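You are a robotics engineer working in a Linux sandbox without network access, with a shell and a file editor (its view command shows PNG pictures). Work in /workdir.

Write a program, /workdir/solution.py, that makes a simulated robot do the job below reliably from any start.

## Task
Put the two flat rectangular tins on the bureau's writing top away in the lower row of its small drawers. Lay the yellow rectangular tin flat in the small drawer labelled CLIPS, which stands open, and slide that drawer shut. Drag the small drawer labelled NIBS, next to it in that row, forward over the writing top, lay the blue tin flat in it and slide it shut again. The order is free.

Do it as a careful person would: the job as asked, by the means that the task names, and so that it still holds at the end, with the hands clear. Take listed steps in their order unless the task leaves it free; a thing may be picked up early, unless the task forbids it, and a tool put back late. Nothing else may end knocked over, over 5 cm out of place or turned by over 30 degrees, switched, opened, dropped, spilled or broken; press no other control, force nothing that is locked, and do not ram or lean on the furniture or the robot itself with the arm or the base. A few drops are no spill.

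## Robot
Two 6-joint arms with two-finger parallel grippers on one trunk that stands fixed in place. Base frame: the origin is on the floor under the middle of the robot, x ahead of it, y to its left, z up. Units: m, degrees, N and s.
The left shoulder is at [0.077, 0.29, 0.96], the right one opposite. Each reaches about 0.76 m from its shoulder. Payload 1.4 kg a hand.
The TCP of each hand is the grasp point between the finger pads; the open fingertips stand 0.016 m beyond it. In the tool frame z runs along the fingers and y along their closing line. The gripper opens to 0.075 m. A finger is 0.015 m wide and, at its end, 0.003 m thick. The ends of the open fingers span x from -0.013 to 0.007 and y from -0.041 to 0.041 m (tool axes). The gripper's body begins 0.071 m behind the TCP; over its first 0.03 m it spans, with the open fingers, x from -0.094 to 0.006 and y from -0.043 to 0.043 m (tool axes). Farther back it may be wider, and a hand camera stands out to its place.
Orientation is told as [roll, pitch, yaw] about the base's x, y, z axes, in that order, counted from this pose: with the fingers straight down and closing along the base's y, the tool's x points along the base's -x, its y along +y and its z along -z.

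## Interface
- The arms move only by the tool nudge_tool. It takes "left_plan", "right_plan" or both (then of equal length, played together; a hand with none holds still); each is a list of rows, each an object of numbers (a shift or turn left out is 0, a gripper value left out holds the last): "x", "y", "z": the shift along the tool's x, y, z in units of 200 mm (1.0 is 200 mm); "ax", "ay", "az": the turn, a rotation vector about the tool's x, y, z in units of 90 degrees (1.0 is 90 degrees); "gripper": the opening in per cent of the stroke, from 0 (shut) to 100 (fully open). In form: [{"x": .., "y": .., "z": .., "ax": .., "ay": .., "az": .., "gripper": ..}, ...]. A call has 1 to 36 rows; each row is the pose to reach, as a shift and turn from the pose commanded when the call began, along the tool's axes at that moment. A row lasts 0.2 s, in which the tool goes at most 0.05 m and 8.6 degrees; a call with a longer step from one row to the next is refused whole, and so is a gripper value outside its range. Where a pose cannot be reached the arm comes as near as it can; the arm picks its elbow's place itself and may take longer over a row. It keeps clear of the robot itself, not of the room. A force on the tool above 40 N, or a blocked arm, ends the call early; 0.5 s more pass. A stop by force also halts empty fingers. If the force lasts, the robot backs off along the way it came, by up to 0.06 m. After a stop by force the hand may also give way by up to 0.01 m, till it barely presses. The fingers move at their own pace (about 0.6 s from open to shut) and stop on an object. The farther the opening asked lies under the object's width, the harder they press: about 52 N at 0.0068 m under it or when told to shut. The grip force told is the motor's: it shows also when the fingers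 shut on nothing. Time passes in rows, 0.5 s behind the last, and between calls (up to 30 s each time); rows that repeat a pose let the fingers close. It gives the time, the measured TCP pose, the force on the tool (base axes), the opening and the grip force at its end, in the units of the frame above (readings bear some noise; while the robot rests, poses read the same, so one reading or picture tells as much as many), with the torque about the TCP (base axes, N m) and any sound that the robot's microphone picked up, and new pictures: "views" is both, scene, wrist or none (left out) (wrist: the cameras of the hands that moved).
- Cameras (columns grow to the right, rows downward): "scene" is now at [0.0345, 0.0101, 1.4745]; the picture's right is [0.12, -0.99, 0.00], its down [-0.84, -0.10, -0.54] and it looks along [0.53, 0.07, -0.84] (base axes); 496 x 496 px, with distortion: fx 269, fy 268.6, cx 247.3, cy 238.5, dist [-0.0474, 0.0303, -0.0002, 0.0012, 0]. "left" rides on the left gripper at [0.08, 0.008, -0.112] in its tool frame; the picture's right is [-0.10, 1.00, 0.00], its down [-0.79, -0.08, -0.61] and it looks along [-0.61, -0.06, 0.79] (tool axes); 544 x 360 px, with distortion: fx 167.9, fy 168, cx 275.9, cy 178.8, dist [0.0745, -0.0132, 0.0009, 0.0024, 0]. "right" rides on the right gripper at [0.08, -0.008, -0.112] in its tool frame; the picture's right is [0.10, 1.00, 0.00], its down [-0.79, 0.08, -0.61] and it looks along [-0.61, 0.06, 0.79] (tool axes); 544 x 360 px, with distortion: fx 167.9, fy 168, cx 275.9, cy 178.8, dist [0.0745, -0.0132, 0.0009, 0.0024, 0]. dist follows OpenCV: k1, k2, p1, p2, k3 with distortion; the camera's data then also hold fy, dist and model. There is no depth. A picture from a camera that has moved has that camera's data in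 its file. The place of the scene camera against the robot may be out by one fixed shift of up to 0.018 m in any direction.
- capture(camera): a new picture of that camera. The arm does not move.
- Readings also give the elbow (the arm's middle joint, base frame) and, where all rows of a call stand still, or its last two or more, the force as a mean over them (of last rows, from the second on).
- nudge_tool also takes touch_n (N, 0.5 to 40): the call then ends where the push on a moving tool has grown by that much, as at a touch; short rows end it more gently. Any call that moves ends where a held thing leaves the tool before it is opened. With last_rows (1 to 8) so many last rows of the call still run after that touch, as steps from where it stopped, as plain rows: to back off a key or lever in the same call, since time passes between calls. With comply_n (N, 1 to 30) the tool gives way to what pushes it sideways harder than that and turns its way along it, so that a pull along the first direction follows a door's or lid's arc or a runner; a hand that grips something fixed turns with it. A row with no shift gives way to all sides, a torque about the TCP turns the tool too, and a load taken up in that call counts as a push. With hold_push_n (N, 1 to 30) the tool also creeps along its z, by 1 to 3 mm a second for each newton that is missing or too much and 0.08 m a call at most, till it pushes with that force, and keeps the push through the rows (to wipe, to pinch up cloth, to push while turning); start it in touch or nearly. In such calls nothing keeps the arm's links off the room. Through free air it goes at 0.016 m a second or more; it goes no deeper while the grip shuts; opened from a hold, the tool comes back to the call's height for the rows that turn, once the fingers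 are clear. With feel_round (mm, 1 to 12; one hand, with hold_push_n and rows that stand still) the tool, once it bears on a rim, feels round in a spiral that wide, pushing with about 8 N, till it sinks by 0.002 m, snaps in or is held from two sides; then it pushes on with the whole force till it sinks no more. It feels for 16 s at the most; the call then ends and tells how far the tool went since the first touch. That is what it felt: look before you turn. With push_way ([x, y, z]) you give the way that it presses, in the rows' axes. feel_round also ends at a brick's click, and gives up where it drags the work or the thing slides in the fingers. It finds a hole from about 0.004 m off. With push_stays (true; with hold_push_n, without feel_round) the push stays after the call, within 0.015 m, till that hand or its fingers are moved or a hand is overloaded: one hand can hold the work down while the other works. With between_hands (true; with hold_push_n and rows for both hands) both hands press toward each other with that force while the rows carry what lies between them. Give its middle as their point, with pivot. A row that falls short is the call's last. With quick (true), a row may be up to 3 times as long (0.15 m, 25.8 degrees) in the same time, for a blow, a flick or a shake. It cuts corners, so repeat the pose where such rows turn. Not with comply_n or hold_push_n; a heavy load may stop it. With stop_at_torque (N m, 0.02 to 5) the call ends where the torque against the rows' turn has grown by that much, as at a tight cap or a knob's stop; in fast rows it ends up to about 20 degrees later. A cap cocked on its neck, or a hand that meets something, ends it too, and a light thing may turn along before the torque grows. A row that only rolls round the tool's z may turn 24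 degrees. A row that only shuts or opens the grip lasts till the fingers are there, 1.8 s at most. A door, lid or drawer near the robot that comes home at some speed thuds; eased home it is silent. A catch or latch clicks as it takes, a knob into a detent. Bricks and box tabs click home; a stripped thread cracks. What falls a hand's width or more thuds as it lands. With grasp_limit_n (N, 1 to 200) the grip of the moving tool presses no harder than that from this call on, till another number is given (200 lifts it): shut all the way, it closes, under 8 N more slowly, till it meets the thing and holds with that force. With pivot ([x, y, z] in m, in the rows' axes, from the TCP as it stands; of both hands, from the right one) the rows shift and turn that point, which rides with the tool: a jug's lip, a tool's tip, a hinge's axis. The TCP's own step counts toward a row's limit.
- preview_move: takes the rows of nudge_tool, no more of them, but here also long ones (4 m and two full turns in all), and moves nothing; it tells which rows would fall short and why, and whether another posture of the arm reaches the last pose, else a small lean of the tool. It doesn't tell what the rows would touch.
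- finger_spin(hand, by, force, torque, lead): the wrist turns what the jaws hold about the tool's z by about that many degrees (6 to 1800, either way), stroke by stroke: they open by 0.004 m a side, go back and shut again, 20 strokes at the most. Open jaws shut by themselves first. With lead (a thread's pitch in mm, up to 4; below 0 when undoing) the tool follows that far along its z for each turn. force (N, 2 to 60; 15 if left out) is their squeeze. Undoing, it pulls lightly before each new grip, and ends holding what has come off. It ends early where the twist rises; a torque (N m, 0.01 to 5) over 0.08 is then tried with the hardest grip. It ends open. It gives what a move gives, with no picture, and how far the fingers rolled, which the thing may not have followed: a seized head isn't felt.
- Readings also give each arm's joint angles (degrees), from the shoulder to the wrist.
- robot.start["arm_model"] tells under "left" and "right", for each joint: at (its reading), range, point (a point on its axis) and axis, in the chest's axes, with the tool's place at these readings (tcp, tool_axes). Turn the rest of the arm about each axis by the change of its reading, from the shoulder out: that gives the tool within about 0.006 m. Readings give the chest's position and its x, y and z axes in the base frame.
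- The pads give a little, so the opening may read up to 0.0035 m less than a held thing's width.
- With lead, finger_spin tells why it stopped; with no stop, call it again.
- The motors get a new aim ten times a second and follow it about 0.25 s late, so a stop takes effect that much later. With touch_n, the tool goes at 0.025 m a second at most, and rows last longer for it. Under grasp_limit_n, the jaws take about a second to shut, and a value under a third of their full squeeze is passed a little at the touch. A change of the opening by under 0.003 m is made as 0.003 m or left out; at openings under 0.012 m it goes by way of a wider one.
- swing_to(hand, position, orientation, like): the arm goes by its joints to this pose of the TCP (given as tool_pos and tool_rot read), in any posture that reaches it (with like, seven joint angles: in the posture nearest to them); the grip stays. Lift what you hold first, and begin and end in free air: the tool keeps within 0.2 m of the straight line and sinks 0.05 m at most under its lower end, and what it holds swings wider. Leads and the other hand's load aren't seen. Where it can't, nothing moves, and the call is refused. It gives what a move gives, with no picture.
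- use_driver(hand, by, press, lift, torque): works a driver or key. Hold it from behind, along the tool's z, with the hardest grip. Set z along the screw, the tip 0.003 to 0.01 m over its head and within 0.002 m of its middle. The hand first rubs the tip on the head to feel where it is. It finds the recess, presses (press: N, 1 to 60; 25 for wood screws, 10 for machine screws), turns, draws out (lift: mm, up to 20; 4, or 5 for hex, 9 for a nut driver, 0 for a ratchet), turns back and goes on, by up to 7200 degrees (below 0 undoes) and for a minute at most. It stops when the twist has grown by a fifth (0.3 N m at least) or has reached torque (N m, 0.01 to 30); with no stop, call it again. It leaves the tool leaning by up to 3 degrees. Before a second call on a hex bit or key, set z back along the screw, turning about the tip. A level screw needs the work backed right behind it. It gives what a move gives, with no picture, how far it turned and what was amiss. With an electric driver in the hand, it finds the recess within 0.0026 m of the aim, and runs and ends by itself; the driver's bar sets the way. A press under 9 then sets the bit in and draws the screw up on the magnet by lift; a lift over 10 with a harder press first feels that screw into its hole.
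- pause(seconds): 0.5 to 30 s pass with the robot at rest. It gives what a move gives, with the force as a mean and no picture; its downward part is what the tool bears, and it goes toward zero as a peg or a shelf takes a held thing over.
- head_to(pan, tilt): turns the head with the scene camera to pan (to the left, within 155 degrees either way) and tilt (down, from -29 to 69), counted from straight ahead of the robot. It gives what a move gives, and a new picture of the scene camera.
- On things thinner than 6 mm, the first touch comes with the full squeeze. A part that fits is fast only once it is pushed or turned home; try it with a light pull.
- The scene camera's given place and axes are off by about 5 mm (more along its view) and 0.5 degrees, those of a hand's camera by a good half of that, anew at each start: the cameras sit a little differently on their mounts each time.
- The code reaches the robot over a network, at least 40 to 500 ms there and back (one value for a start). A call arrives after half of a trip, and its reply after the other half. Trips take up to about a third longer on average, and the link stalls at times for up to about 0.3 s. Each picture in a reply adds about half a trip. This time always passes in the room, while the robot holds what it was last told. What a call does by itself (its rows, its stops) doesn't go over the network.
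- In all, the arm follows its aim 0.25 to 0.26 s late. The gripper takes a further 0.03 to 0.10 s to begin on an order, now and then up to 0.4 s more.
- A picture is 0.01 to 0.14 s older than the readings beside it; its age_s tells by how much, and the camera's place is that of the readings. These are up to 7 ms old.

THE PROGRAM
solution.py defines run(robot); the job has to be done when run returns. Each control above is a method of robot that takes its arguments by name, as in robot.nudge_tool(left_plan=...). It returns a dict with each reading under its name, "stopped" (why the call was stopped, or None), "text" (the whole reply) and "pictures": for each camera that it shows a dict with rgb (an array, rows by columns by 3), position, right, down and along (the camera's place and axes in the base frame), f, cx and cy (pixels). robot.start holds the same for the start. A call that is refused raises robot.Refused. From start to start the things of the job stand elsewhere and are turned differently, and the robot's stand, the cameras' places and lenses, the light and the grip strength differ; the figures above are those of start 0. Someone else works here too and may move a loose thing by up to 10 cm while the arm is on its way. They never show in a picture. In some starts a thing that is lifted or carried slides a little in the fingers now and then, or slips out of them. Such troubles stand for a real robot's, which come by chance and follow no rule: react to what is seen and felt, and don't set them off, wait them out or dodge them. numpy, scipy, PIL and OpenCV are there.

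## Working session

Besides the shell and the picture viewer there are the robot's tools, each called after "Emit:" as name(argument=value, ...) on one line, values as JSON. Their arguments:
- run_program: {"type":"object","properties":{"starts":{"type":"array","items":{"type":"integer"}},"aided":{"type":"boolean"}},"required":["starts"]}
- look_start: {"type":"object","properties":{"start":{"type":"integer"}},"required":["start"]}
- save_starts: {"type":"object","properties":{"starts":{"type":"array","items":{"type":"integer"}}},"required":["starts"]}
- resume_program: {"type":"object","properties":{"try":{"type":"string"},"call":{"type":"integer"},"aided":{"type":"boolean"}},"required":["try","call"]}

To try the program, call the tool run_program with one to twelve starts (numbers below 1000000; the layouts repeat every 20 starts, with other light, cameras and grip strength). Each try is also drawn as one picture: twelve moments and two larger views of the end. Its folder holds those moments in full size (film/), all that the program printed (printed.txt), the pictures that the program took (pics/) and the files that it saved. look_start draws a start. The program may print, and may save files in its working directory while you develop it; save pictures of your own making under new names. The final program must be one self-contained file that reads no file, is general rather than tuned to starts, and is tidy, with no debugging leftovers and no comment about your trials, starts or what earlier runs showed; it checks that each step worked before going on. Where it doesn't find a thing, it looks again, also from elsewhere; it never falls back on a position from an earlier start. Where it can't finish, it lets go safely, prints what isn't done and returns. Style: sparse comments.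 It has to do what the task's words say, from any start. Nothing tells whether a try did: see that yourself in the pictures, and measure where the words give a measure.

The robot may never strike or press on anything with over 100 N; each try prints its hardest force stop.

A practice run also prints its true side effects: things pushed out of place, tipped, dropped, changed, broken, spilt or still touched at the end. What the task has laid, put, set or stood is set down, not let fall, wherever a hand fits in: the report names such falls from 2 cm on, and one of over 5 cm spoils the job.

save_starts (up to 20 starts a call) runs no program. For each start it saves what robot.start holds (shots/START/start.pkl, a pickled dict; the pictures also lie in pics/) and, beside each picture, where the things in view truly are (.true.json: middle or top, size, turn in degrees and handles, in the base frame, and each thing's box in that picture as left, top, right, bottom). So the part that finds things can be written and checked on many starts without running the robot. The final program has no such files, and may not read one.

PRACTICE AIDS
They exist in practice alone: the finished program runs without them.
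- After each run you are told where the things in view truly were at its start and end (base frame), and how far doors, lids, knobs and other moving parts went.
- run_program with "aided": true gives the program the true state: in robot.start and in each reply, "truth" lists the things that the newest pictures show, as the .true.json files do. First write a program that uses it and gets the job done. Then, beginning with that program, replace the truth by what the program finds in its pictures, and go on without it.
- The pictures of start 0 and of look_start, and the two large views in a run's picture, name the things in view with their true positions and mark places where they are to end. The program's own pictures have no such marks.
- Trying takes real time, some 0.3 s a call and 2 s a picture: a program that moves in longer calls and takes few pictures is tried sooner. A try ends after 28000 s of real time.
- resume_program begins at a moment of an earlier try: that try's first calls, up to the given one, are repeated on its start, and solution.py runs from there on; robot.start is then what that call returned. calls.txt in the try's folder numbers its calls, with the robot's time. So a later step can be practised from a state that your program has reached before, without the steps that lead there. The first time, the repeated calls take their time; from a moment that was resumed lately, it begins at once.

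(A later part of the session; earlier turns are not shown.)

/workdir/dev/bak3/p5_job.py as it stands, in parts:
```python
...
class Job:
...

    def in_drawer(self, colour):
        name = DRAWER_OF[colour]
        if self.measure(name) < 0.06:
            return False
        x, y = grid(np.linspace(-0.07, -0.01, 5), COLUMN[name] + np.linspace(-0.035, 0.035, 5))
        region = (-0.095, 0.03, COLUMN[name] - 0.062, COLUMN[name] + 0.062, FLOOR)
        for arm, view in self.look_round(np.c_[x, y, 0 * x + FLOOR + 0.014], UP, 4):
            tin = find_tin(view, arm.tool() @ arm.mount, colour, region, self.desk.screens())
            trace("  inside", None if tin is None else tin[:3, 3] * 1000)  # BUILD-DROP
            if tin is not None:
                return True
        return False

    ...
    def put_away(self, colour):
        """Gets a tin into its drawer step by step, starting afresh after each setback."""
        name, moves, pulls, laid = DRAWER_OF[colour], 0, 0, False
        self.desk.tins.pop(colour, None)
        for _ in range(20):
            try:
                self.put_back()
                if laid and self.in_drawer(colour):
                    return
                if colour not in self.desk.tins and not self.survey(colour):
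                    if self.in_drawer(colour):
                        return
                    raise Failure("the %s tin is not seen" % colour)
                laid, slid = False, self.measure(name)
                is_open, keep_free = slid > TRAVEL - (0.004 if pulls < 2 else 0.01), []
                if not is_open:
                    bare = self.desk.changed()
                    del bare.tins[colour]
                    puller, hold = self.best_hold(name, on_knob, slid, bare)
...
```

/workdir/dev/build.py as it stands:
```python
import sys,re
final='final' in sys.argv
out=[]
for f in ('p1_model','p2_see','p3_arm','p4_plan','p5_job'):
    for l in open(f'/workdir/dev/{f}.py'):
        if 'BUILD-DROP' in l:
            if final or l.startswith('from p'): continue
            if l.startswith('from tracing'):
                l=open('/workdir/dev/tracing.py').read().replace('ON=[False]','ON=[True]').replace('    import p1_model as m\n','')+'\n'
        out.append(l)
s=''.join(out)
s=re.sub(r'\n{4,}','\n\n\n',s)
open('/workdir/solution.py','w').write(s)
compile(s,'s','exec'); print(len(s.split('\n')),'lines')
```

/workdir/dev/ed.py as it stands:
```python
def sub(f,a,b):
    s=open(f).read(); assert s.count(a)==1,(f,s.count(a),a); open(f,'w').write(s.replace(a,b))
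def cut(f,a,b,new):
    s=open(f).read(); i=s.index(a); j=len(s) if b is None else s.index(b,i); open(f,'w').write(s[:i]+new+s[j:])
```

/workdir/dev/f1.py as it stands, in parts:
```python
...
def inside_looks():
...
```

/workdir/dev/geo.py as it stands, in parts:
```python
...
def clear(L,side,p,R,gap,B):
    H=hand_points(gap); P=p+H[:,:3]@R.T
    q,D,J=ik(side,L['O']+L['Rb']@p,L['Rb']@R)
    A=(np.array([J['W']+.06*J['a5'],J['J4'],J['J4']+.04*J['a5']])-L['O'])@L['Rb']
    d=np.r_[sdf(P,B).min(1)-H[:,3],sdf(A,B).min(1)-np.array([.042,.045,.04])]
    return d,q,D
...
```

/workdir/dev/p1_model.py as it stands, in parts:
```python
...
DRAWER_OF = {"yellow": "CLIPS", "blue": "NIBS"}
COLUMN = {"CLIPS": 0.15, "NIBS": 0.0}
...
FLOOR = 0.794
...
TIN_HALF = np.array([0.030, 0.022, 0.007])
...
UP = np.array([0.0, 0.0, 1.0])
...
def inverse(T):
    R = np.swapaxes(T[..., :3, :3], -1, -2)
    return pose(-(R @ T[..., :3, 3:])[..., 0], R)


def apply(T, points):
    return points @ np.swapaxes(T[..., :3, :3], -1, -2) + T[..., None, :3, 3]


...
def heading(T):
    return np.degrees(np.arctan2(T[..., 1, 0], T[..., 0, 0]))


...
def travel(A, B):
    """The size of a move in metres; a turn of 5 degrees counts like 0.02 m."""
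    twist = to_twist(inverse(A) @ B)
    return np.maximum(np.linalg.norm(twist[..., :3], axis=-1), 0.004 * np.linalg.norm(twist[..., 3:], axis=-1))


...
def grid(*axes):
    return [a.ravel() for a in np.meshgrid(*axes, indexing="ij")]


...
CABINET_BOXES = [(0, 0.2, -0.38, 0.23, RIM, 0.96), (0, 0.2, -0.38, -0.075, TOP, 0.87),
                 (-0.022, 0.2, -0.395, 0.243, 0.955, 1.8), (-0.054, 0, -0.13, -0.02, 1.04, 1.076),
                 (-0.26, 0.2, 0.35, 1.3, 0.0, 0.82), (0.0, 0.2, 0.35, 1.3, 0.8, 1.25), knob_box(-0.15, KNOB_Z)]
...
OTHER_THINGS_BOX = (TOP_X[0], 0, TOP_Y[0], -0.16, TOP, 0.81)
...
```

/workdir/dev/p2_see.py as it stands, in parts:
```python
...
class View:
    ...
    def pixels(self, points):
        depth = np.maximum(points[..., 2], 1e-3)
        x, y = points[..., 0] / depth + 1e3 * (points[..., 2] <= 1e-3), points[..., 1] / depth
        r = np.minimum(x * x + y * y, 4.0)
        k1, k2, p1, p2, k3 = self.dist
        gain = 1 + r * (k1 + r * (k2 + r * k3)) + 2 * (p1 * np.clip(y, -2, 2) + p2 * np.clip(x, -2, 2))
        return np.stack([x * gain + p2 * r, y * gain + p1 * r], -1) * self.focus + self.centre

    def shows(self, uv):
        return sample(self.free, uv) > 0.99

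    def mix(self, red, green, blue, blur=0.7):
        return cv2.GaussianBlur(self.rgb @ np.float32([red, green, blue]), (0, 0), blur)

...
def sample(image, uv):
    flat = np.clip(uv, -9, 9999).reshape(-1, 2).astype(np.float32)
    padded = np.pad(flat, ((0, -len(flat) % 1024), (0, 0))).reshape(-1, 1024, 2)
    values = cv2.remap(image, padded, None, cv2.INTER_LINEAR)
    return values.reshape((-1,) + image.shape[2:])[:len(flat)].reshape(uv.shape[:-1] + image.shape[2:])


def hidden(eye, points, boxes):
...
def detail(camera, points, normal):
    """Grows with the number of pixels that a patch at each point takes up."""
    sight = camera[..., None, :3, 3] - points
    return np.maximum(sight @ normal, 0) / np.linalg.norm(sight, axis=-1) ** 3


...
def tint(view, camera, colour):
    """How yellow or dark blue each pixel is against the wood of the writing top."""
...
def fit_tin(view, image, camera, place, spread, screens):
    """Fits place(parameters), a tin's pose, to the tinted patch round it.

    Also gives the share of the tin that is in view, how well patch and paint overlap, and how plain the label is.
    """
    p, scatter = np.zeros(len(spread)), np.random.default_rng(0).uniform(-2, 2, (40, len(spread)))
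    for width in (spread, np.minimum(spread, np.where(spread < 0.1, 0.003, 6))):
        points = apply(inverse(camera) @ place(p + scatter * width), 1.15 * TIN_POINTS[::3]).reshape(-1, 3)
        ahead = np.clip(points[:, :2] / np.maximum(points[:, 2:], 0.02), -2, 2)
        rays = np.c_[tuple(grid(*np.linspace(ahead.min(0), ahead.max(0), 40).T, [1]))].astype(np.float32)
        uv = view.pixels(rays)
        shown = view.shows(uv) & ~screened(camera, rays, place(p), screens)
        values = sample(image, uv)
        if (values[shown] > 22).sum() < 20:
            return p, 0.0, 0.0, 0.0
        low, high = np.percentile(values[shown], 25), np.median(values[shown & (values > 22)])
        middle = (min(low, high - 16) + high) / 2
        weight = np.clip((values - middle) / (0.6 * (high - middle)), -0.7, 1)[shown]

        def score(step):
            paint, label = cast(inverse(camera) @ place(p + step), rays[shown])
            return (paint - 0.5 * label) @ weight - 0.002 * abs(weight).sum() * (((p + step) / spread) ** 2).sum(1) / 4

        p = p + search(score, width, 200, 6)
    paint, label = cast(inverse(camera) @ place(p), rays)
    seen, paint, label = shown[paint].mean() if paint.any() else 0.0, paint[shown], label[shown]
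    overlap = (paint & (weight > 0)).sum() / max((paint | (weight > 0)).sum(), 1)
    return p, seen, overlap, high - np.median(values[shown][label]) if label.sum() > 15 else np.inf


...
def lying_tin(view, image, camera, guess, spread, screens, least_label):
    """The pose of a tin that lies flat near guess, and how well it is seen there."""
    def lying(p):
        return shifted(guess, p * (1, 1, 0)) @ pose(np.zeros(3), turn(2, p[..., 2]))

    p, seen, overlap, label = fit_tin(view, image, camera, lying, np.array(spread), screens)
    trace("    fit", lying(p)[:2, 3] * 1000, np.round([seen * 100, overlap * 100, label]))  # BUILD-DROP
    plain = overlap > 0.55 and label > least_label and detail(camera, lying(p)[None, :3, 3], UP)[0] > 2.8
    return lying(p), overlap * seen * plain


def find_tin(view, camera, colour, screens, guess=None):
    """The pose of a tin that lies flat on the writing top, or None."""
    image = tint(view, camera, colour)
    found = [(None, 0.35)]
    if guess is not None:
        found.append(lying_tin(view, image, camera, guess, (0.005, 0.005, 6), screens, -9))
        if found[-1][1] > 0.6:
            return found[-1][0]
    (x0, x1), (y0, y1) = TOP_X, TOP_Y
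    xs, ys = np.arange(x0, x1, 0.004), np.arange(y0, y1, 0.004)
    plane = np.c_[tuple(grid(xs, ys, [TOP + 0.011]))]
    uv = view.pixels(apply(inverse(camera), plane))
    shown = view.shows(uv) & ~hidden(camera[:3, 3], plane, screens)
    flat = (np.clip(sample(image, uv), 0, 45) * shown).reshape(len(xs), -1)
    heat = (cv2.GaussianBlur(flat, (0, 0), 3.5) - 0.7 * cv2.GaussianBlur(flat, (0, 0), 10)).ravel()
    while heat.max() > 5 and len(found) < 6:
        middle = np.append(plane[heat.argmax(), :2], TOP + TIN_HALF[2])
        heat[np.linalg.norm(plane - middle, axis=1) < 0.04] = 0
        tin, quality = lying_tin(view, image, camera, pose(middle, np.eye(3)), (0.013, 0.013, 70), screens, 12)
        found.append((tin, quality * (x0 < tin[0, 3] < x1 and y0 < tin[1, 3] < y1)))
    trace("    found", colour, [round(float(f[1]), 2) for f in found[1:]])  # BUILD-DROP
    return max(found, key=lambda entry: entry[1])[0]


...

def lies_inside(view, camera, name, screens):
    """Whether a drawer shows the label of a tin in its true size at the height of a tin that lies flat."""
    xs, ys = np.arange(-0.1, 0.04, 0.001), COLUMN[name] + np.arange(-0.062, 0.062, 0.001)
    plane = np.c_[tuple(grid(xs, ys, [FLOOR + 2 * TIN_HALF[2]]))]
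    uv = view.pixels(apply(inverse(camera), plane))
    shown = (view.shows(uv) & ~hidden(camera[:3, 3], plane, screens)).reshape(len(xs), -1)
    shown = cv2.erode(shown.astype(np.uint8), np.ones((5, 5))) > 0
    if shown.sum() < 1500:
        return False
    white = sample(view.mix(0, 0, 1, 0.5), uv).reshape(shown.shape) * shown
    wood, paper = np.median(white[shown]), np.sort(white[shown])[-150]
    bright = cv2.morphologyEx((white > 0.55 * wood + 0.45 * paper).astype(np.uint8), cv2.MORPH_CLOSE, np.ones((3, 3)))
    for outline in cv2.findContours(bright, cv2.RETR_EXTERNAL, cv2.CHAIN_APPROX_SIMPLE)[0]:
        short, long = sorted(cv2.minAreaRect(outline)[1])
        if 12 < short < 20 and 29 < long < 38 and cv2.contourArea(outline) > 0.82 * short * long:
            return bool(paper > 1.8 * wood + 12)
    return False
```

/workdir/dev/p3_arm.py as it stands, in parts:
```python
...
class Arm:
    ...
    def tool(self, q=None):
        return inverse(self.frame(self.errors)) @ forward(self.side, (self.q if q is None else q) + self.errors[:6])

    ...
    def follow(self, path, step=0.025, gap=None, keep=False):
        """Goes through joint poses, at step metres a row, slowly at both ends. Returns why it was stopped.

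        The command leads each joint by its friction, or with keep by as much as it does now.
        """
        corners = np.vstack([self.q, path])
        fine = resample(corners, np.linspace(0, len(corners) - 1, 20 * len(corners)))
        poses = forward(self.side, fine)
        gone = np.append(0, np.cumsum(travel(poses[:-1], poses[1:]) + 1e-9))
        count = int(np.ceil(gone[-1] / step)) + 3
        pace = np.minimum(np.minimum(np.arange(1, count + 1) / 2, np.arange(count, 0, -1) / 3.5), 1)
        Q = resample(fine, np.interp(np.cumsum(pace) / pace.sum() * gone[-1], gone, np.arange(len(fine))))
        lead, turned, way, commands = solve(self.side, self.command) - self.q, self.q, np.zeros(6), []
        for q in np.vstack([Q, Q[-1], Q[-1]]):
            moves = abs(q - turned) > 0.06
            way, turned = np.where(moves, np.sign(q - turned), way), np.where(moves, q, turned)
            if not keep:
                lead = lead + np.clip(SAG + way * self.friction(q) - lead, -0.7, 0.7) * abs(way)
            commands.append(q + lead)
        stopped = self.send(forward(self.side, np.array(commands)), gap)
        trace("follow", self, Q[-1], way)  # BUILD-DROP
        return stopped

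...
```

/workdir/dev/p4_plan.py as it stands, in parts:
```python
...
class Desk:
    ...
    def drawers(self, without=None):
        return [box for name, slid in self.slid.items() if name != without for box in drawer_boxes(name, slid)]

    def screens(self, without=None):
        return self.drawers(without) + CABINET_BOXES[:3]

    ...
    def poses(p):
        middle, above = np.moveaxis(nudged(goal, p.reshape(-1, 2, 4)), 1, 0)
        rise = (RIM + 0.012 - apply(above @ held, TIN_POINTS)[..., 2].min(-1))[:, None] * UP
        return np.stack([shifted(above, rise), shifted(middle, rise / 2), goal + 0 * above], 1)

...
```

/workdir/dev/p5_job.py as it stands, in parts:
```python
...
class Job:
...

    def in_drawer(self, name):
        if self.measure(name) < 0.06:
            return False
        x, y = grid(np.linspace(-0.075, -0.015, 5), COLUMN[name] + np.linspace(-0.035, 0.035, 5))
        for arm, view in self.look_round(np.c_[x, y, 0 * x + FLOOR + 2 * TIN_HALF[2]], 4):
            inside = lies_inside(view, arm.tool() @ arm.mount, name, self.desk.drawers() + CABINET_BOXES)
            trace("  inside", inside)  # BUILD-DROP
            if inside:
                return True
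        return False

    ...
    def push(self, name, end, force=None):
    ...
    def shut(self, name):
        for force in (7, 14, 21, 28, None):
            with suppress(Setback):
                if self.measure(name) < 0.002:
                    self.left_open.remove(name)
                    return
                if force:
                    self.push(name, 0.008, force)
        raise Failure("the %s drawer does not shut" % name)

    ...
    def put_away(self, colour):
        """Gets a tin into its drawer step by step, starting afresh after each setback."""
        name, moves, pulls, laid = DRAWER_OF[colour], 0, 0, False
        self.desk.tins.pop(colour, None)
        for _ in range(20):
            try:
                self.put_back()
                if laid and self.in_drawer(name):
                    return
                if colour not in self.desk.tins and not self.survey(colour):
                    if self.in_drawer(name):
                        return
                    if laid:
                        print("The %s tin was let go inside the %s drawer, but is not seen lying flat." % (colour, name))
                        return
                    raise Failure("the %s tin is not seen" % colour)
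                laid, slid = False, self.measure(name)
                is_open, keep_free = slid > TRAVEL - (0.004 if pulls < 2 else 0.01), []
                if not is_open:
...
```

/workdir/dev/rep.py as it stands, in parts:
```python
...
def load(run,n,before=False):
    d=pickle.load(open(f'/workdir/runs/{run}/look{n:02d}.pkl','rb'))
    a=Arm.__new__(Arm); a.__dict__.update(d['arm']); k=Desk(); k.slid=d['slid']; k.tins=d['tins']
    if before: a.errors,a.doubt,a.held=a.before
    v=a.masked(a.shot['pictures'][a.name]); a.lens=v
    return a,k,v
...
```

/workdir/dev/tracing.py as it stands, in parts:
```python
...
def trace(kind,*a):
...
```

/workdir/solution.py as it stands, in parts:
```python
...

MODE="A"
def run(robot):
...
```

Emit:
resume_program(try="017_start12", call=124)

```text
start 12: the program ran to its end; ended at 273 s after 3 calls; force stops 1, the hardest at 40 N; side effects: pigeon receipts is still touched; picture: runs/018_start12/film.png
truly, at the start (base frame, m): paper clip tin middle [0.58, -0.002, 0.782], turned 44.0 degrees; clips drawer middle [0.708, -0.014, 0.812], slid to 0.112 (shut 0.0, open 0.112); nibs drawer middle [0.82, -0.164, 0.812], slid to 0.0 (shut 0.0, open 0.112); nib tin middle [0.515, -0.194, 0.782], turned 159.0 degrees; polishing block middle [0.566, -0.366, 0.792], turned -80.0 degrees; beeswax tin middle [0.696, -0.43, 0.787], turned -90.0 degrees; top bureau drawer middle [0.657, -0.24, 0.648], slid to 0.0 (shut 0.0, open 0.304)
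truly, at the end (base frame, m): paper clip tin middle [0.826, -0.002, 0.8], turned 93.0 degrees; clips drawer middle [0.82, -0.014, 0.812], slid to -0.0 (shut 0.0, open 0.112); nibs drawer middle [0.708, -0.164, 0.812], slid to 0.112 (shut 0.0, open 0.112); nib tin middle [0.73, -0.17, 0.8], turned 89.0 degrees; pigeon nibs top [0.74, -0.164, 0.794], turned 0.0 degrees; receipts drawer middle [0.82, -0.164, 0.897], slid to -0.0 (shut 0.0, open 0.112); bills drawer middle [0.82, -0.014, 0.897], slid to 0.0 (shut 0.0, open 0.112); recipes drawer middle [0.82, -0.314, 0.897], slid to 0.0 (shut 0.0, open 0.112); sealing wax drawer middle [0.82, -0.314, 0.812], slid to 0.0 (shut 0.0, open 0.112); soups tin middle [0.85, -0.172, 1.051], turned -85.0 degrees; cakes tin middle [0.853, -0.046, 1.051], turned -94.0 degrees; top bureau drawer middle [0.657, -0.24, 0.648], slid to 0.0 (shut 0.0, open 0.304); polishing block middle [0.566, -0.366, 0.792], turned -80.0 degrees; beeswax tin middle [0.696, -0.43, 0.787], turned -90.0 degrees; coins drawer middle [0.82, -0.464, 0.897], slid to 0.0 (shut 0.0, open 0.112); spare keys drawer middle [0.82, -0.464, 0.812], slid to 0.0 (shut 0.0, open 0.112)
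truly, parts that move: clips drawer slides from 0 (shut) to 112 (open) mm: 112 at the start, -0 to 112 on the way, -0 at the end; nibs drawer slides from 0 (shut) to 112 (open) mm: 0 at the start, 0 to 112 on the way, 112 at the end; top bureau drawer slides from 0 (shut) to 304 (open) mm: 0 at the start, 0 to 0 on the way, 0 at the end; bills drawer slides from 0 (shut) to 112 (open) mm: 0 at the start, 0 to 0 on the way, 0 at the end; receipts drawer slides from 0 (shut) to 112 (open) mm: 0 at the start, 0 to 0 on the way, -0 at the end; recipes drawer slides from 0 (shut) to 112 (open) mm: 0 at the start, 0 to 0 on the way, 0 at the end; sealing wax drawer slides from 0 (shut) to 112 (open) mm: 0 at the start, 0 to 0 on the way, 0 at the end; left cookbook cupboard door turns from 0 (shut) to 100 (open) degrees: 0 at the start, 0 to 0 on the way, 0 at the end
[ 14.4  78.5  27.6  20.7 105.1   6.9] [-26.8  -7.5 830.2] [-0.3, 1.0, 1.0]
[ 14.6  78.8  27.2  20.7 105.2   6.9] [-26.2  -6.1 830.4]
stopped in row 6 (right hand): the force on the tool passed its limit at 40 N (the readings are from after the stop); the commanded pose is now the measured one [ -8.6   4.2 883.7] [ 15.2  67.4  52.3 -11.4 105.2   4.4] [-8.7, -1.7, 1.0] [0.02, -0.1, 0.03]
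clock: 271.9
left_tool_pos: [0.3272, 0.3006, 1.0253]
left_tool_rot: [-0.1, -60.1, -0.1]
left_contact_force: [0.2, 0.0, 0.5]
left_torque: [-0.01, -0.03, 0.0]
left_finger_gap: 0.0745
left_gripper_force: 0.1
left_joint angles: [-0.3, -45.6, 0.0, 140.6, 24.9, 89.6, -0.2]
left_elbow: [-0.1081, 0.299, 1.145]
right_tool_pos: [0.7614, -0.1514, 0.8761]
right_tool_rot: [-1.9, -72.3, 1.2]
right_contact_force: [-8.7, -1.7, 1.0]
right_torque: [0.02, -0.1, 0.03]
right_finger_gap: 0.0532
right_gripper_force: 0.1
right_joint angles: [15.2, 67.4, 0.0, 52.4, -11.5, 105.2, 4.4]
right_elbow: [0.3148, -0.2311, 1.0609]
right joints allow a turn about the tool's z of: [110.0, -120.0]
chest position: [0.0, 0.0001, 0.9602]
chest axes: [[1.0, 0.0, 0.0], [0.0, 1.0, 0.0], [0.0, 0.0, 1.0]]
head pan, tilt: [5.8, 48.1]
stops so far: 1, the hardest at 40 N
stopped in row 6 (right hand): the force on the tool passed its
```

```bash
cd /workdir; sed -i 's/^MODE="A"/MODE="B"/' solution.py
```

```text
(no output)
```

Emit:
resume_program(try="017_start12", call=124)

```text
start 12: the program ran to its end; ended at 286 s after 9 calls; force stops 0; side effects: none; picture: runs/019_start12/film.png
truly, at the start (base frame, m): paper clip tin middle [0.58, -0.002, 0.782], turned 44.0 degrees; clips drawer middle [0.708, -0.014, 0.812], slid to 0.112 (shut 0.0, open 0.112); nibs drawer middle [0.82, -0.164, 0.812], slid to 0.0 (shut 0.0, open 0.112); nib tin middle [0.515, -0.194, 0.782], turned 159.0 degrees; polishing block middle [0.566, -0.366, 0.792], turned -80.0 degrees; beeswax tin middle [0.696, -0.43, 0.787], turned -90.0 degrees; top bureau drawer middle [0.657, -0.24, 0.648], slid to 0.0 (shut 0.0, open 0.304)
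truly, at the end (base frame, m): clips drawer middle [0.82, -0.014, 0.812], slid to -0.0 (shut 0.0, open 0.112); nibs drawer middle [0.708, -0.164, 0.812], slid to 0.112 (shut 0.0, open 0.112); receipts drawer middle [0.82, -0.164, 0.897], slid to 0.0 (shut 0.0, open 0.112); bills drawer middle [0.82, -0.014, 0.897], slid to 0.0 (shut 0.0, open 0.112); recipes drawer middle [0.82, -0.314, 0.897], slid to 0.0 (shut 0.0, open 0.112); sealing wax drawer middle [0.82, -0.314, 0.812], slid to 0.0 (shut 0.0, open 0.112); soups tin middle [0.85, -0.172, 1.051], turned -85.0 degrees; top bureau drawer middle [0.657, -0.24, 0.648], slid to 0.0 (shut 0.0, open 0.304); cakes tin middle [0.853, -0.046, 1.051], turned -94.0 degrees; polishing block middle [0.566, -0.366, 0.792], turned -80.0 degrees; beeswax tin middle [0.696, -0.43, 0.787], turned -90.0 degrees; coins drawer middle [0.82, -0.464, 0.897], slid to 0.0 (shut 0.0, open 0.112); spare keys drawer middle [0.82, -0.464, 0.812], slid to 0.0 (shut 0.0, open 0.112); bread tin middle [0.852, -0.434, 1.051], turned -103.0 degrees; label pad middle [0.65, 0.4, 0.807], turned 0.0 degrees; middle bureau drawer middle [0.654, -0.24, 0.454], slid to 0.0 (shut 0.0, open 0.304)
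truly, parts that move: clips drawer slides from 0 (shut) to 112 (open) mm: 112 at the start, -0 to 112 on the way, -0 at the end; nibs drawer slides from 0 (shut) to 112 (open) mm: 0 at the start, 0 to 112 on the way, 112 at the end; top bureau drawer slides from 0 (shut) to 304 (open) mm: 0 at the start, 0 to 0 on the way, 0 at the end; receipts drawer slides from 0 (shut) to 112 (open) mm: 0 at the start, 0 to 0 on the way, 0 at the end; sealing wax drawer slides from 0 (shut) to 112 (open) mm: 0 at the start, 0 to 0 on the way, 0 at the end; recipes drawer slides from 0 (shut) to 112 (open) mm: 0 at the start, 0 to 0 on the way, 0 at the end; bills drawer slides from 0 (shut) to 112 (open) mm: 0 at the start, 0 to 0 on the way, 0 at the end; spare keys drawer slides from 0 (shut) to 112 (open) mm: 0 at the start, 0 to 0 on the way, 0 at the end
[ 14.4  78.5  27.6  20.7 105.1   6.9] [-26.8  -7.5 830.2] [-0.3, 1.0, 1.0]
[ 14.6  78.8  27.2  20.7 105.2   6.9] [-26.2  -6.1 830.4]
None [-25.2  -2.6 835.3] [ 15.   76.8  31.2  17.2 105.7   6.7] [-1.0, -0.2, -0.9] [0.02, -0.04, 0.03]
None [-27.6  -0.1 836.8] [ 15.4  73.3  39.1  11.1 106.5   6.5] [7.6, 0.9, -0.9] [0.01, 0.04, -0.02]
None [-29.4   2.6 840.3] [ 15.8  71.1  43.9   7.  107.    6.4] [6.6, 1.5, -2.3] [0.06, 0.03, 0.02]
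None [-32.4   5.4 845. ] [ 16.3  68.6  49.1   2.5 107.7   5.9] [8.1, 2.2, -0.9] [0.03, 0.04, 0.0]
None [-38.    8.1 851.2] [ 16.8  65.7  54.8  -1.7 108.4   5.6] [7.9, 1.7, -1.0] [0.02, 0.05, 0.03]
None [-44.1   9.8 857.3] [ 17.1  62.8  60.6  -6.4 108.9   5.7] [6.9, 2.6, -0.8] [0.04, 0.06, 0.0]
None [-51.   10.6 862.6] [ 17.5  60.2  65.9 -10.7 109.4   5.4] [6.9, 2.2, -2.0] [0.02, 0.06, 0.02]
None [-59.8  11.3 867.8] [ 18.   57.4  71.9 -15.8 110.1   5.1] [5.6, 2.4, -1.9] [0.02, 0.08, 0.0]
```

```bash
cd /workdir/dev; mkdir -p bak4; cp p?_*.py bak4/; cat ed.py; cat f1.py | head -40; python3 - <<'E'
from ed import *
sub('p3_arm.py','''        gone = np.append(0, np.cumsum(travel(poses[:-1], poses[1:]) + 1e-9))
''','''        gone = np.maximum(travel(poses[:-1], poses[1:]), 0.004 * abs(np.diff(fine, axis=0)).max(1))
        gone = np.append(0, np.cumsum(gone + 1e-9))
''')
sub('p2_see.py','''    Also gives the share of the tin that is in view, how well patch and paint overlap, and how plain the label is.
''','''    Also gives the share of the tin that is in view, how well patch and paint overlap, and how plain the label is.
    A tin that is upside down shows paint in the label's place.
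''')
sub('p2_see.py','''            return (paint - 0.5 * label) @ weight - 0.002 * abs(weight).sum() * (((p + step) / spread) ** 2).sum(1) / 4
''','''            stray = 0.0005 * abs(weight).sum() * (((p + step) / spread) ** 2).sum(1)
            return paint @ weight + np.maximum(-0.5 * label @ weight, label @ weight) - stray
''')
sub('p2_see.py','''    overlap = (paint & (weight > 0)).sum() / max((paint | (weight > 0)).sum(), 1)
''','''    paint |= label & (label @ weight > 0)
    overlap = (paint & (weight > 0)).sum() / max((paint | (weight > 0)).sum(), 1)
''')
sub('p2_see.py','''    plain = overlap > 0.55 and label > least_label and detail(camera, lying(p)[None, :3, 3], UP)[0] > 2.8
''','''    plain = overlap > (0.55 if label > least_label else 0.8) and detail(camera, lying(p)[None, :3, 3], UP)[0] > 2.8
''')
E
cat > i2.py <<'E'
from rep import *
import p2_see,glob,sys
log=[]
def tr(k,*a):
    if k=='    fit': log.append((a[0].round(),a[1]))
p2_see.trace=tr
run=sys.argv[1]
for n in map(int,sys.argv[3:]):
    a,d,v=load(run,n); log.clear()
    t=find_tin(v,a.tool()@a.mount,sys.argv[2],d.screens())
    print(n,None if t is None else (t[:2,3]*1000,round(heading(t))),' '.join(f'{p}{s}' for p,s in log))
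E
python3 i2.py 017_start1 yellow 1 5 10 11 12 13 14 15 16 17 18 19 20 21 22 41 42 43 44 45 46
```

```text
def sub(f,a,b):
    s=open(f).read(); assert s.count(a)==1,(f,s.count(a),a); open(f,'w').write(s.replace(a,b))
def cut(f,a,b,new):
    s=open(f).read(); i=s.index(a); j=len(s) if b is None else s.index(b,i); open(f,'w').write(s[:i]+new+s[j:])
from rep import *
import re,glob
def inside_looks():
    out=[]
    for run in sorted(glob.glob('/workdir/runs/01[5-9]*')+glob.glob('/workdir/runs/0[2-9][0-9]*')):
        n=None;col=None
        for l in open(run+'/trace.txt'):
            m=re.match(r'\s+look (\d+)',l)
            if m: n=int(m.group(1))
            m=re.match(r'direct (\w+)',l)
            if m: col=m.group(1)
            if 'inside' in l: out.append((run.split('/')[-1],n,col,l.strip()))
    return out
if __name__=='__main__':
  ims=[]
  for run,n,col,l in inside_looks():
    a,d,v=load(run,n); C=a.tool()@a.mount; y0=COLUMN[DRAWER_OF[col]]
    xs,ys=np.arange(0.04,-0.12,-0.001),np.arange(0.08,-0.08,-0.001)+y0
    P=np.c_[(*grid(xs,ys,[FLOOR+.012]),)]
    uv=v.pixels(apply(inverse(C),P)); rgb=sample(v.rgb,uv).reshape(len(xs),-1,3)
    vis=(v.shows(uv)&~hidden(C[:3,3],P,d.screens())).reshape(len(xs),-1)
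    t=sample(tint(v,C,col),uv).reshape(len(xs),-1)
    A=np.clip(rgb*1.8,0,255)[...,::-1]*(0.4+0.6*vis[...,None]); B=np.clip(t*2.5,0,255)[...,None].repeat(3,2)*vis[...,None]
    o=np.ascontiguousarray(np.vstack([A,B]).astype(np.uint8)); cv2.putText(o,f'{run[9:]} {n}',(2,12),0,.4,(0,255,255),1); ims.append(o); print(run,n,col,l)
  while len(ims)%10: ims.append(ims[0]*0)
  cv2.imwrite('/tmp/m.png',np.vstack([np.hstack(ims[i:i+10]) for i in range(0,len(ims),10)]))
1 (array([-254.5,  174.1]), 11) [-255.  174.][100.  89.  63.] [ -51. -256.][50. 84. -2.] [-254.  174.][100.  88.  64.] [ -52. -256.][49. 85. -1.] [ -49. -257.][50. 85. -1.]
5 (array([-260.2,  175.2]), 12) [ -72. -263.][100.  71.  -2.] [ -73. -262.][100.  72.  -2.] [-260.  175.][60. 92. 68.] [ -72. -262.][100.  72.  -3.] [ -71. -263.][100.  74.  -1.]
10 (array([-233.8,  189.2]), -41) [-234.  189.][100.  92.  -1.] [ -72. -264.][100.  71.  -0.] [ -71. -263.][100.  72.  -0.] [ -73. -263.][100.  72.  -1.] [ -72. -263.][100.  73.  -0.]
11 (array([-233. ,  188.1]), -37) [-233.  188.][100.  95.  -7.] [ -73. -266.][100.  58.  -2.] [ -74. -264.][100.  61.  -2.] [ -70. -266.][100.  60.  -2.] [ -71. -262.][100.  64.  -1.]
12 (array([-232.5,  186.9]), -39) [-233.  187.][100.  90.  -5.] [ -73. -262.][100.  59.  -1.] [ -72. -263.][100.  59.  -1.] [ -72. -264.][100.  60.  -1.] [ -66. -273.][100.  60.  -1.]
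13 (array([-233.6,  188.1]), -34) [-234.  188.][100.  92.  -4.] [ 10. 175.][100.  56.  -1.] [ 10. 174.][98. 57. -1.] [  -1. -163.][0. 0. 0.] [18. 46.][0. 0. 0.]
14 (array([-233.1,  188. ]), -36) [-233.  188.][100.  94.  -3.] [ 15. 158.][99. 53. -3.] [ 15. 158.][100.  50.  -3.] [ -1. -43.][0. 0. 0.] [  -1. -159.][0. 0. 0.]
15 (array([-233.3,  186.4]), -37) [-233.  186.][100.  86.  -0.] [ -73. -265.][100.  56.  -1.] [ -72. -269.][100.  55.  -1.] [ -71. -264.][100.  57.  -1.] [ -73. -265.][100.  64.  -0.]
16 (array([-233.6,  188.7]), -41) [-234.  189.][100.  91.  -1.] [-15. 123.][99. 50.  1.] [-19. 137.][100.  49.   1.] [-14. 125.][100.  52.   1.] [-234.  189.][100.  91.  -1.]
17 (array([-234.3,  188.8]), -39) [-234.  189.][100.  88.  -2.] [-29. 145.][100.  52.  -0.] [-24. 145.][100.  52.   0.] [ -4. 145.][100.  47.   1.] [ -3. 145.][100.  46.   1.]
18 (array([-231.7,  189.4]), -41) [-232.  189.][100.  89.  -1.] [-44. 131.][100.  60.  -0.] [-42. 131.][100.  57.  -0.] [-42. 131.][100.  57.  -0.] [-39. 132.][100.  53.  -0.]
19 None [ -57. -258.][97. 80. -0.] [ -58. -257.][96. 80. -0.] [-15. 170.][100.  42.   1.] [-14. 180.][99. 52.  0.] [  -1. -163.][0. 0. 0.]
20 (array([-233.6,  189.1]), -41) [-234.  189.][100.  92.  -1.] [ -72. -261.][100.  70.  -1.] [ -71. -264.][100.  71.  -1.] [ -72. -262.][100.  69.  -2.] [ -73. -263.][100.  74.  -1.]
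21 None [-186. -228.][86. 70.  6.] [-29.  69.][0. 0. 0.] [-217.  161.][0. 0. 0.] [-69.  65.][0. 0. 0.]
22 (array([-187.5, -230.3]), 11) [-188. -230.][80. 82.  1.] [-25.  69.][0. 0. 0.] [-65.  65.][0. 0. 0.]
41 (array([-233.3,  188.8]), -41) [-233.  189.][100.  92.  -1.] [ -74. -261.][100.  73.  -3.] [ -71. -263.][100.  72.  -1.] [ -71. -263.][100.  73.  -2.] [ -74. -261.][100.  71.  -3.]
42 (array([-232.3,  188.1]), -41) [-232.  188.][84. 95. -2.] [ -56. -256.][88. 78. -1.] [ -55. -256.][88. 78. -1.] [ -57. -254.][87. 83. -1.] [ -53. -259.][88. 80. -1.]
43 (array([-232.9,  187.5]), -39) [-233.  187.][100.  92.  -4.] [ -69. -263.][100.  59.  -2.] [ -71. -264.][100.  59.  -2.] [ -69. -263.][100.  60.  -1.] [ -71. -268.][100.  60.  -1.]
44 (array([-232.3,  187.5]), -39) [-232.  188.][100.  95.  -5.] [ -72. -263.][100.  59.  -1.] [ -73. -263.][100.  59.  -1.] [ -71. -265.][100.  60.  -1.] [ -69. -274.][100.  58.  -1.]
45 None [ -74. -261.][100.  59.  -2.] [ -74. -260.][100.  59.  -2.] [-233.  189.][30. 97. inf] [ -73. -260.][100.  62.  -1.] [ -72. -263.][100.  59.  -2.]
46 (array([-232.6,  188. ]), -41) [-233.  188.][100.  93.  -1.] [ -74. -263.][100.  66.  -1.] [ -73. -263.][100.  65.  -1.] [ -71. -262.][100.  61.  -1.] [ -69. -267.][100.  61.  -1.]
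```

```bash
cd /workdir/dev; python3 - <<'E'
from ed import *
sub('p2_see.py','''    plain = overlap > (0.55 if label > least_label else 0.8) and detail(camera, lying(p)[None, :3, 3], UP)[0] > 2.8
    return lying(p), overlap * seen * plain
''','''    tin = lying(p)
    plain = overlap > 0.55 if label > least_label else overlap > 0.84 and seen > 0.8 and tin[1, 3] > OTHER_THINGS_BOX[3]
    return tin, overlap * seen * (plain and detail(camera, tin[None, :3, 3], UP)[0] > 2.8)
''')
sub('p2_see.py','''    while heat.max() > 5 and len(found) < 6:''','''    while heat.max() > 5 and len(found) < 7:''')
sub('p2_see.py','''axis=1) < 0.04] = 0''','''axis=1) < 0.05] = 0''')
sub('f1.py',"""    for run in sorted(glob.glob('/workdir/runs/01[5-9]*')+glob.glob('/workdir/runs/0[2-9][0-9]*')):
""","""    for run in sorted(glob.glob('/workdir/runs/01[5-7]*')+glob.glob('/workdir/runs/0[2-9][0-9]*')):
        if not glob.glob(run+'/trace.txt'): continue
""")
E
python3 f1.py | wc -l
```

```text
42
```

View /tmp/m.png

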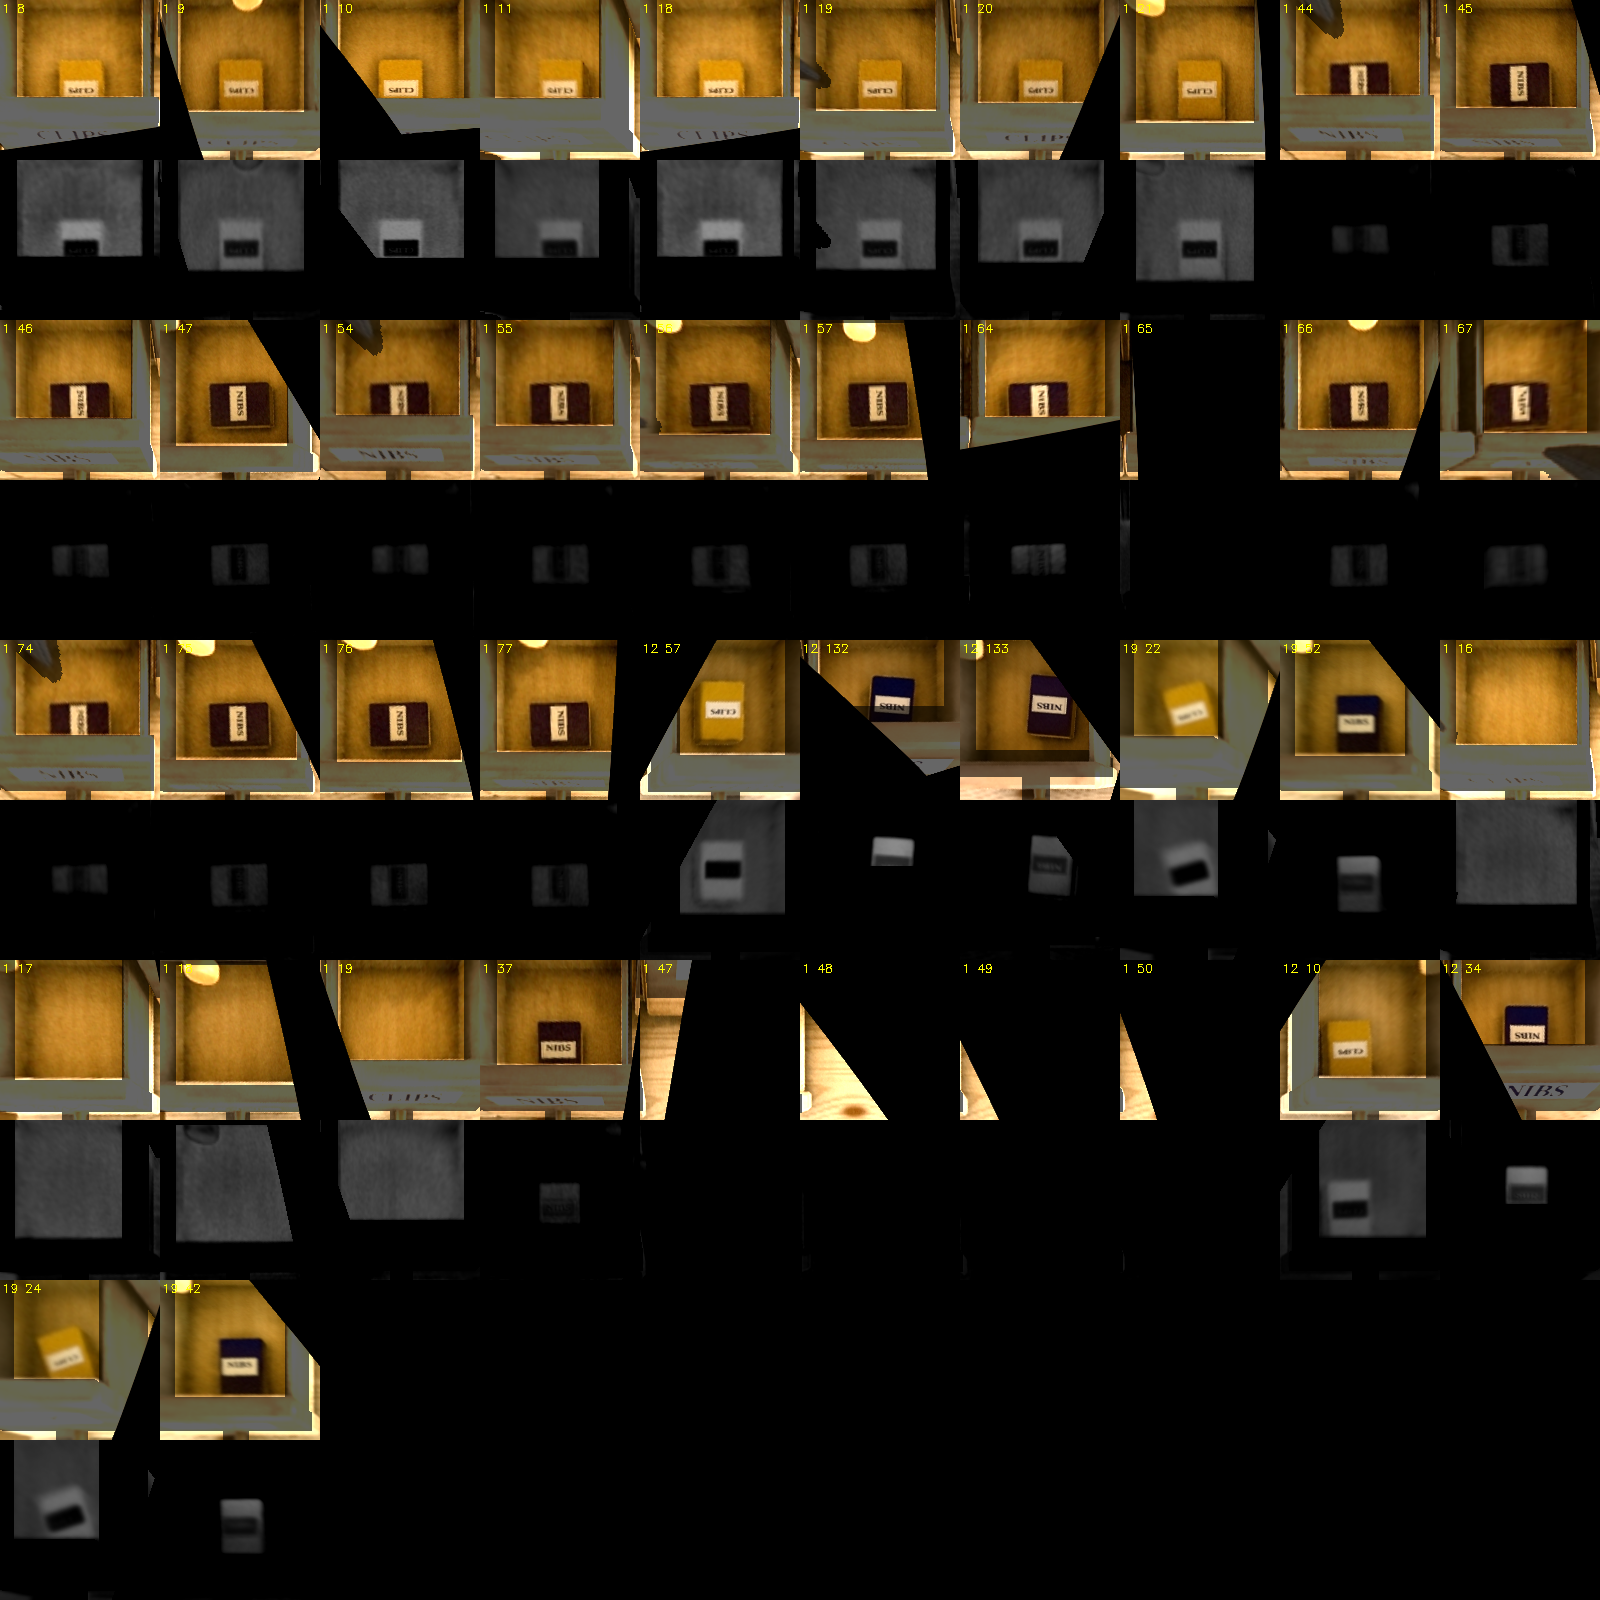

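```bash
cd /workdir/dev; python3 - <<'E'
from ed import *
cut('p2_see.py','def lies_inside',None,'''def oblongs(values, shown):
    """The sides of the bright oblong patches in a picture, with the brightness of the ground and of the patches."""
    ground, top = np.median(values[shown]), np.sort(values[shown])[-150]
    bright = (shown & (values > 0.55 * ground + 0.45 * top)).astype(np.uint8)
    bright = cv2.morphologyEx(bright, cv2.MORPH_CLOSE, np.ones((3, 3)))
    for outline in cv2.findContours(bright, cv2.RETR_EXTERNAL, cv2.CHAIN_APPROX_SIMPLE)[0]:
        short, long = sorted(cv2.minAreaRect(outline)[1])
        if cv2.contourArea(outline) > 0.82 * short * long:
            yield short, long, ground, top


def lies_inside(view, camera, colour, screens):
    """Whether a drawer shows a tin's label, or its bare underside, in its true size at the height of a flat tin."""
    xs, ys = np.arange(-0.1, 0.04, 0.001), COLUMN[DRAWER_OF[colour]] + np.arange(-0.062, 0.062, 0.001)
    plane = np.c_[tuple(grid(xs, ys, [FLOOR + 2 * TIN_HALF[2]]))]
    uv = view.pixels(apply(inverse(camera), plane)).reshape(len(xs), -1, 2)
    shown = view.shows(uv) & ~hidden(camera[:3, 3], plane, screens).reshape(len(xs), -1)
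    shown = cv2.erode(shown.astype(np.uint8), np.ones((5, 5))) > 0
    if shown.sum() < 1500:
        return False
    white, paint = sample(view.mix(0, 0, 1, 0.5), uv), sample(tint(view, camera, colour), uv)
    return (any(12 < a < 20 and 29 < b < 38 and top > 1.8 * wood + 12 for a, b, wood, top in oblongs(white, shown))
            or any(38 < a < 54 and b < 70 and top > wood + 10 for a, b, wood, top in oblongs(paint, shown)))
''')
sub('p5_job.py','''    def in_drawer(self, name):
''','''    def in_drawer(self, colour):
        name = DRAWER_OF[colour]
''')
sub('p5_job.py','''arm.tool() @ arm.mount, name, self.desk.drawers() + CABINET_BOXES)''','''arm.tool() @ arm.mount, colour, self.desk.drawers() + CABINET_BOXES)''')
sub('p5_job.py','if laid and self.in_drawer(name):','if laid and self.in_drawer(colour):')
sub('p5_job.py','''                    if self.in_drawer(name):''','''                    if self.in_drawer(colour):''')
sub('p5_job.py','for force in (7, 14, 21, 28, None):','for force in (10, 17, 24, 30, None):')
sub('p5_job.py','self.push(name, 0.008, force)','self.push(name, 0.004, force)')
E
cat > i3.py <<'E'
from f1 import *
import p2_see
o=p2_see.oblongs; L=[]
def ob(v,s):
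    r=[tuple(int(round(x)) for x in e) for e in o(v,s) if e[0]>8]; L.append(r); return []
for run,n,col,l in inside_looks():
    a,d,v=load(run,n); L.clear(); S=d.drawers()+CABINET_BOXES
    p2_see.oblongs=o; r=lies_inside(v,a.tool()@a.mount,col,S)
    p2_see.oblongs=ob; lies_inside(v,a.tool()@a.mount,col,S); print(run,n,col,r,L)
E
python3 i3.py; python3 build.py
```

```text
015_start1 8 yellow True [[(13, 34, 12, 74)], []]
015_start1 9 yellow True [[(16, 34, 8, 60)], []]
015_start1 10 yellow True [[(16, 33, 9, 79)], []]
015_start1 11 yellow True [[(14, 34, 9, 72)], []]
015_start1 18 yellow True [[(13, 33, 13, 77)], []]
015_start1 19 yellow True [[(15, 33, 8, 67)], []]
015_start1 20 yellow True [[(16, 33, 8, 61)], []]
015_start1 21 yellow True [[(15, 33, 8, 67)], []]
015_start1 44 blue False [[(17, 27, 8, 70)], [(29, 60, -17, 14)]]
015_start1 45 blue True [[(16, 34, 6, 70)], [(42, 58, -16, 15)]]
015_start1 46 blue True [[(16, 30, 9, 77)], [(33, 58, -14, 15)]]
015_start1 47 blue True [[(16, 33, 6, 70)], [(48, 60, -15, 14)]]
015_start1 54 blue False [[(16, 27, 6, 62)], [(30, 59, -18, 14)]]
015_start1 55 blue True [[(16, 33, 7, 66)], [(40, 59, -15, 13)]]
015_start1 56 blue True [[(16, 34, 6, 65)], [(49, 64, -15, 14)]]
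015_start1 57 blue True [[(16, 34, 8, 73)], [(51, 59, -15, 15)]]
015_start1 64 blue True [[(17, 29, 9, 91)], [(32, 59, -28, 21)]]
015_start1 65 blue False []
015_start1 66 blue True [[(16, 34, 7, 74)], [(45, 60, -18, 15)]]
015_start1 67 blue True [[(17, 33, 6, 83)], [(43, 63, -12, 15)]]
015_start1 74 blue False [[(16, 26, 9, 73)], [(30, 58, -17, 14)]]
015_start1 75 blue True [[(16, 34, 8, 72)], [(51, 59, -16, 14)]]
015_start1 76 blue True [[(16, 33, 8, 73)], [(49, 58, -17, 15)]]
015_start1 77 blue True [[(16, 33, 8, 79)], [(47, 59, -16, 15)]]
015_start12 57 yellow True [[(16, 34, 6, 98)], []]
015_start12 132 blue False [[], [(25, 42, -18, 54)]]
015_start12 133 blue True [[(16, 34, 9, 84)], [(42, 58, -13, 29)]]
015_start19 22 yellow True [[(18, 35, 8, 83)], []]
015_start19 52 blue True [[(16, 34, 10, 74)], []]
017_start1 16 yellow False [[], []]
017_start1 17 yellow False [[], []]
017_start1 18 yellow False [[], []]
017_start1 19 yellow False [[], []]
017_start1 37 blue True [[(16, 33, 6, 61)], [(40, 42, -18, 16)]]
017_start1 47 blue False []
017_start1 48 blue False [[], []]
017_start1 49 blue False []
017_start1 50 blue False []
017_start12 10 yellow True [[(16, 33, 12, 78)], [(21, 42, 19, 40)]]
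017_start12 34 blue True [[(16, 34, 11, 87)], [(35, 41, -14, 45)]]
017_start19 24 yellow True [[(18, 36, 8, 73)], []]
017_start19 42 blue True [[(16, 35, 12, 78)], []]
1542 lines
```

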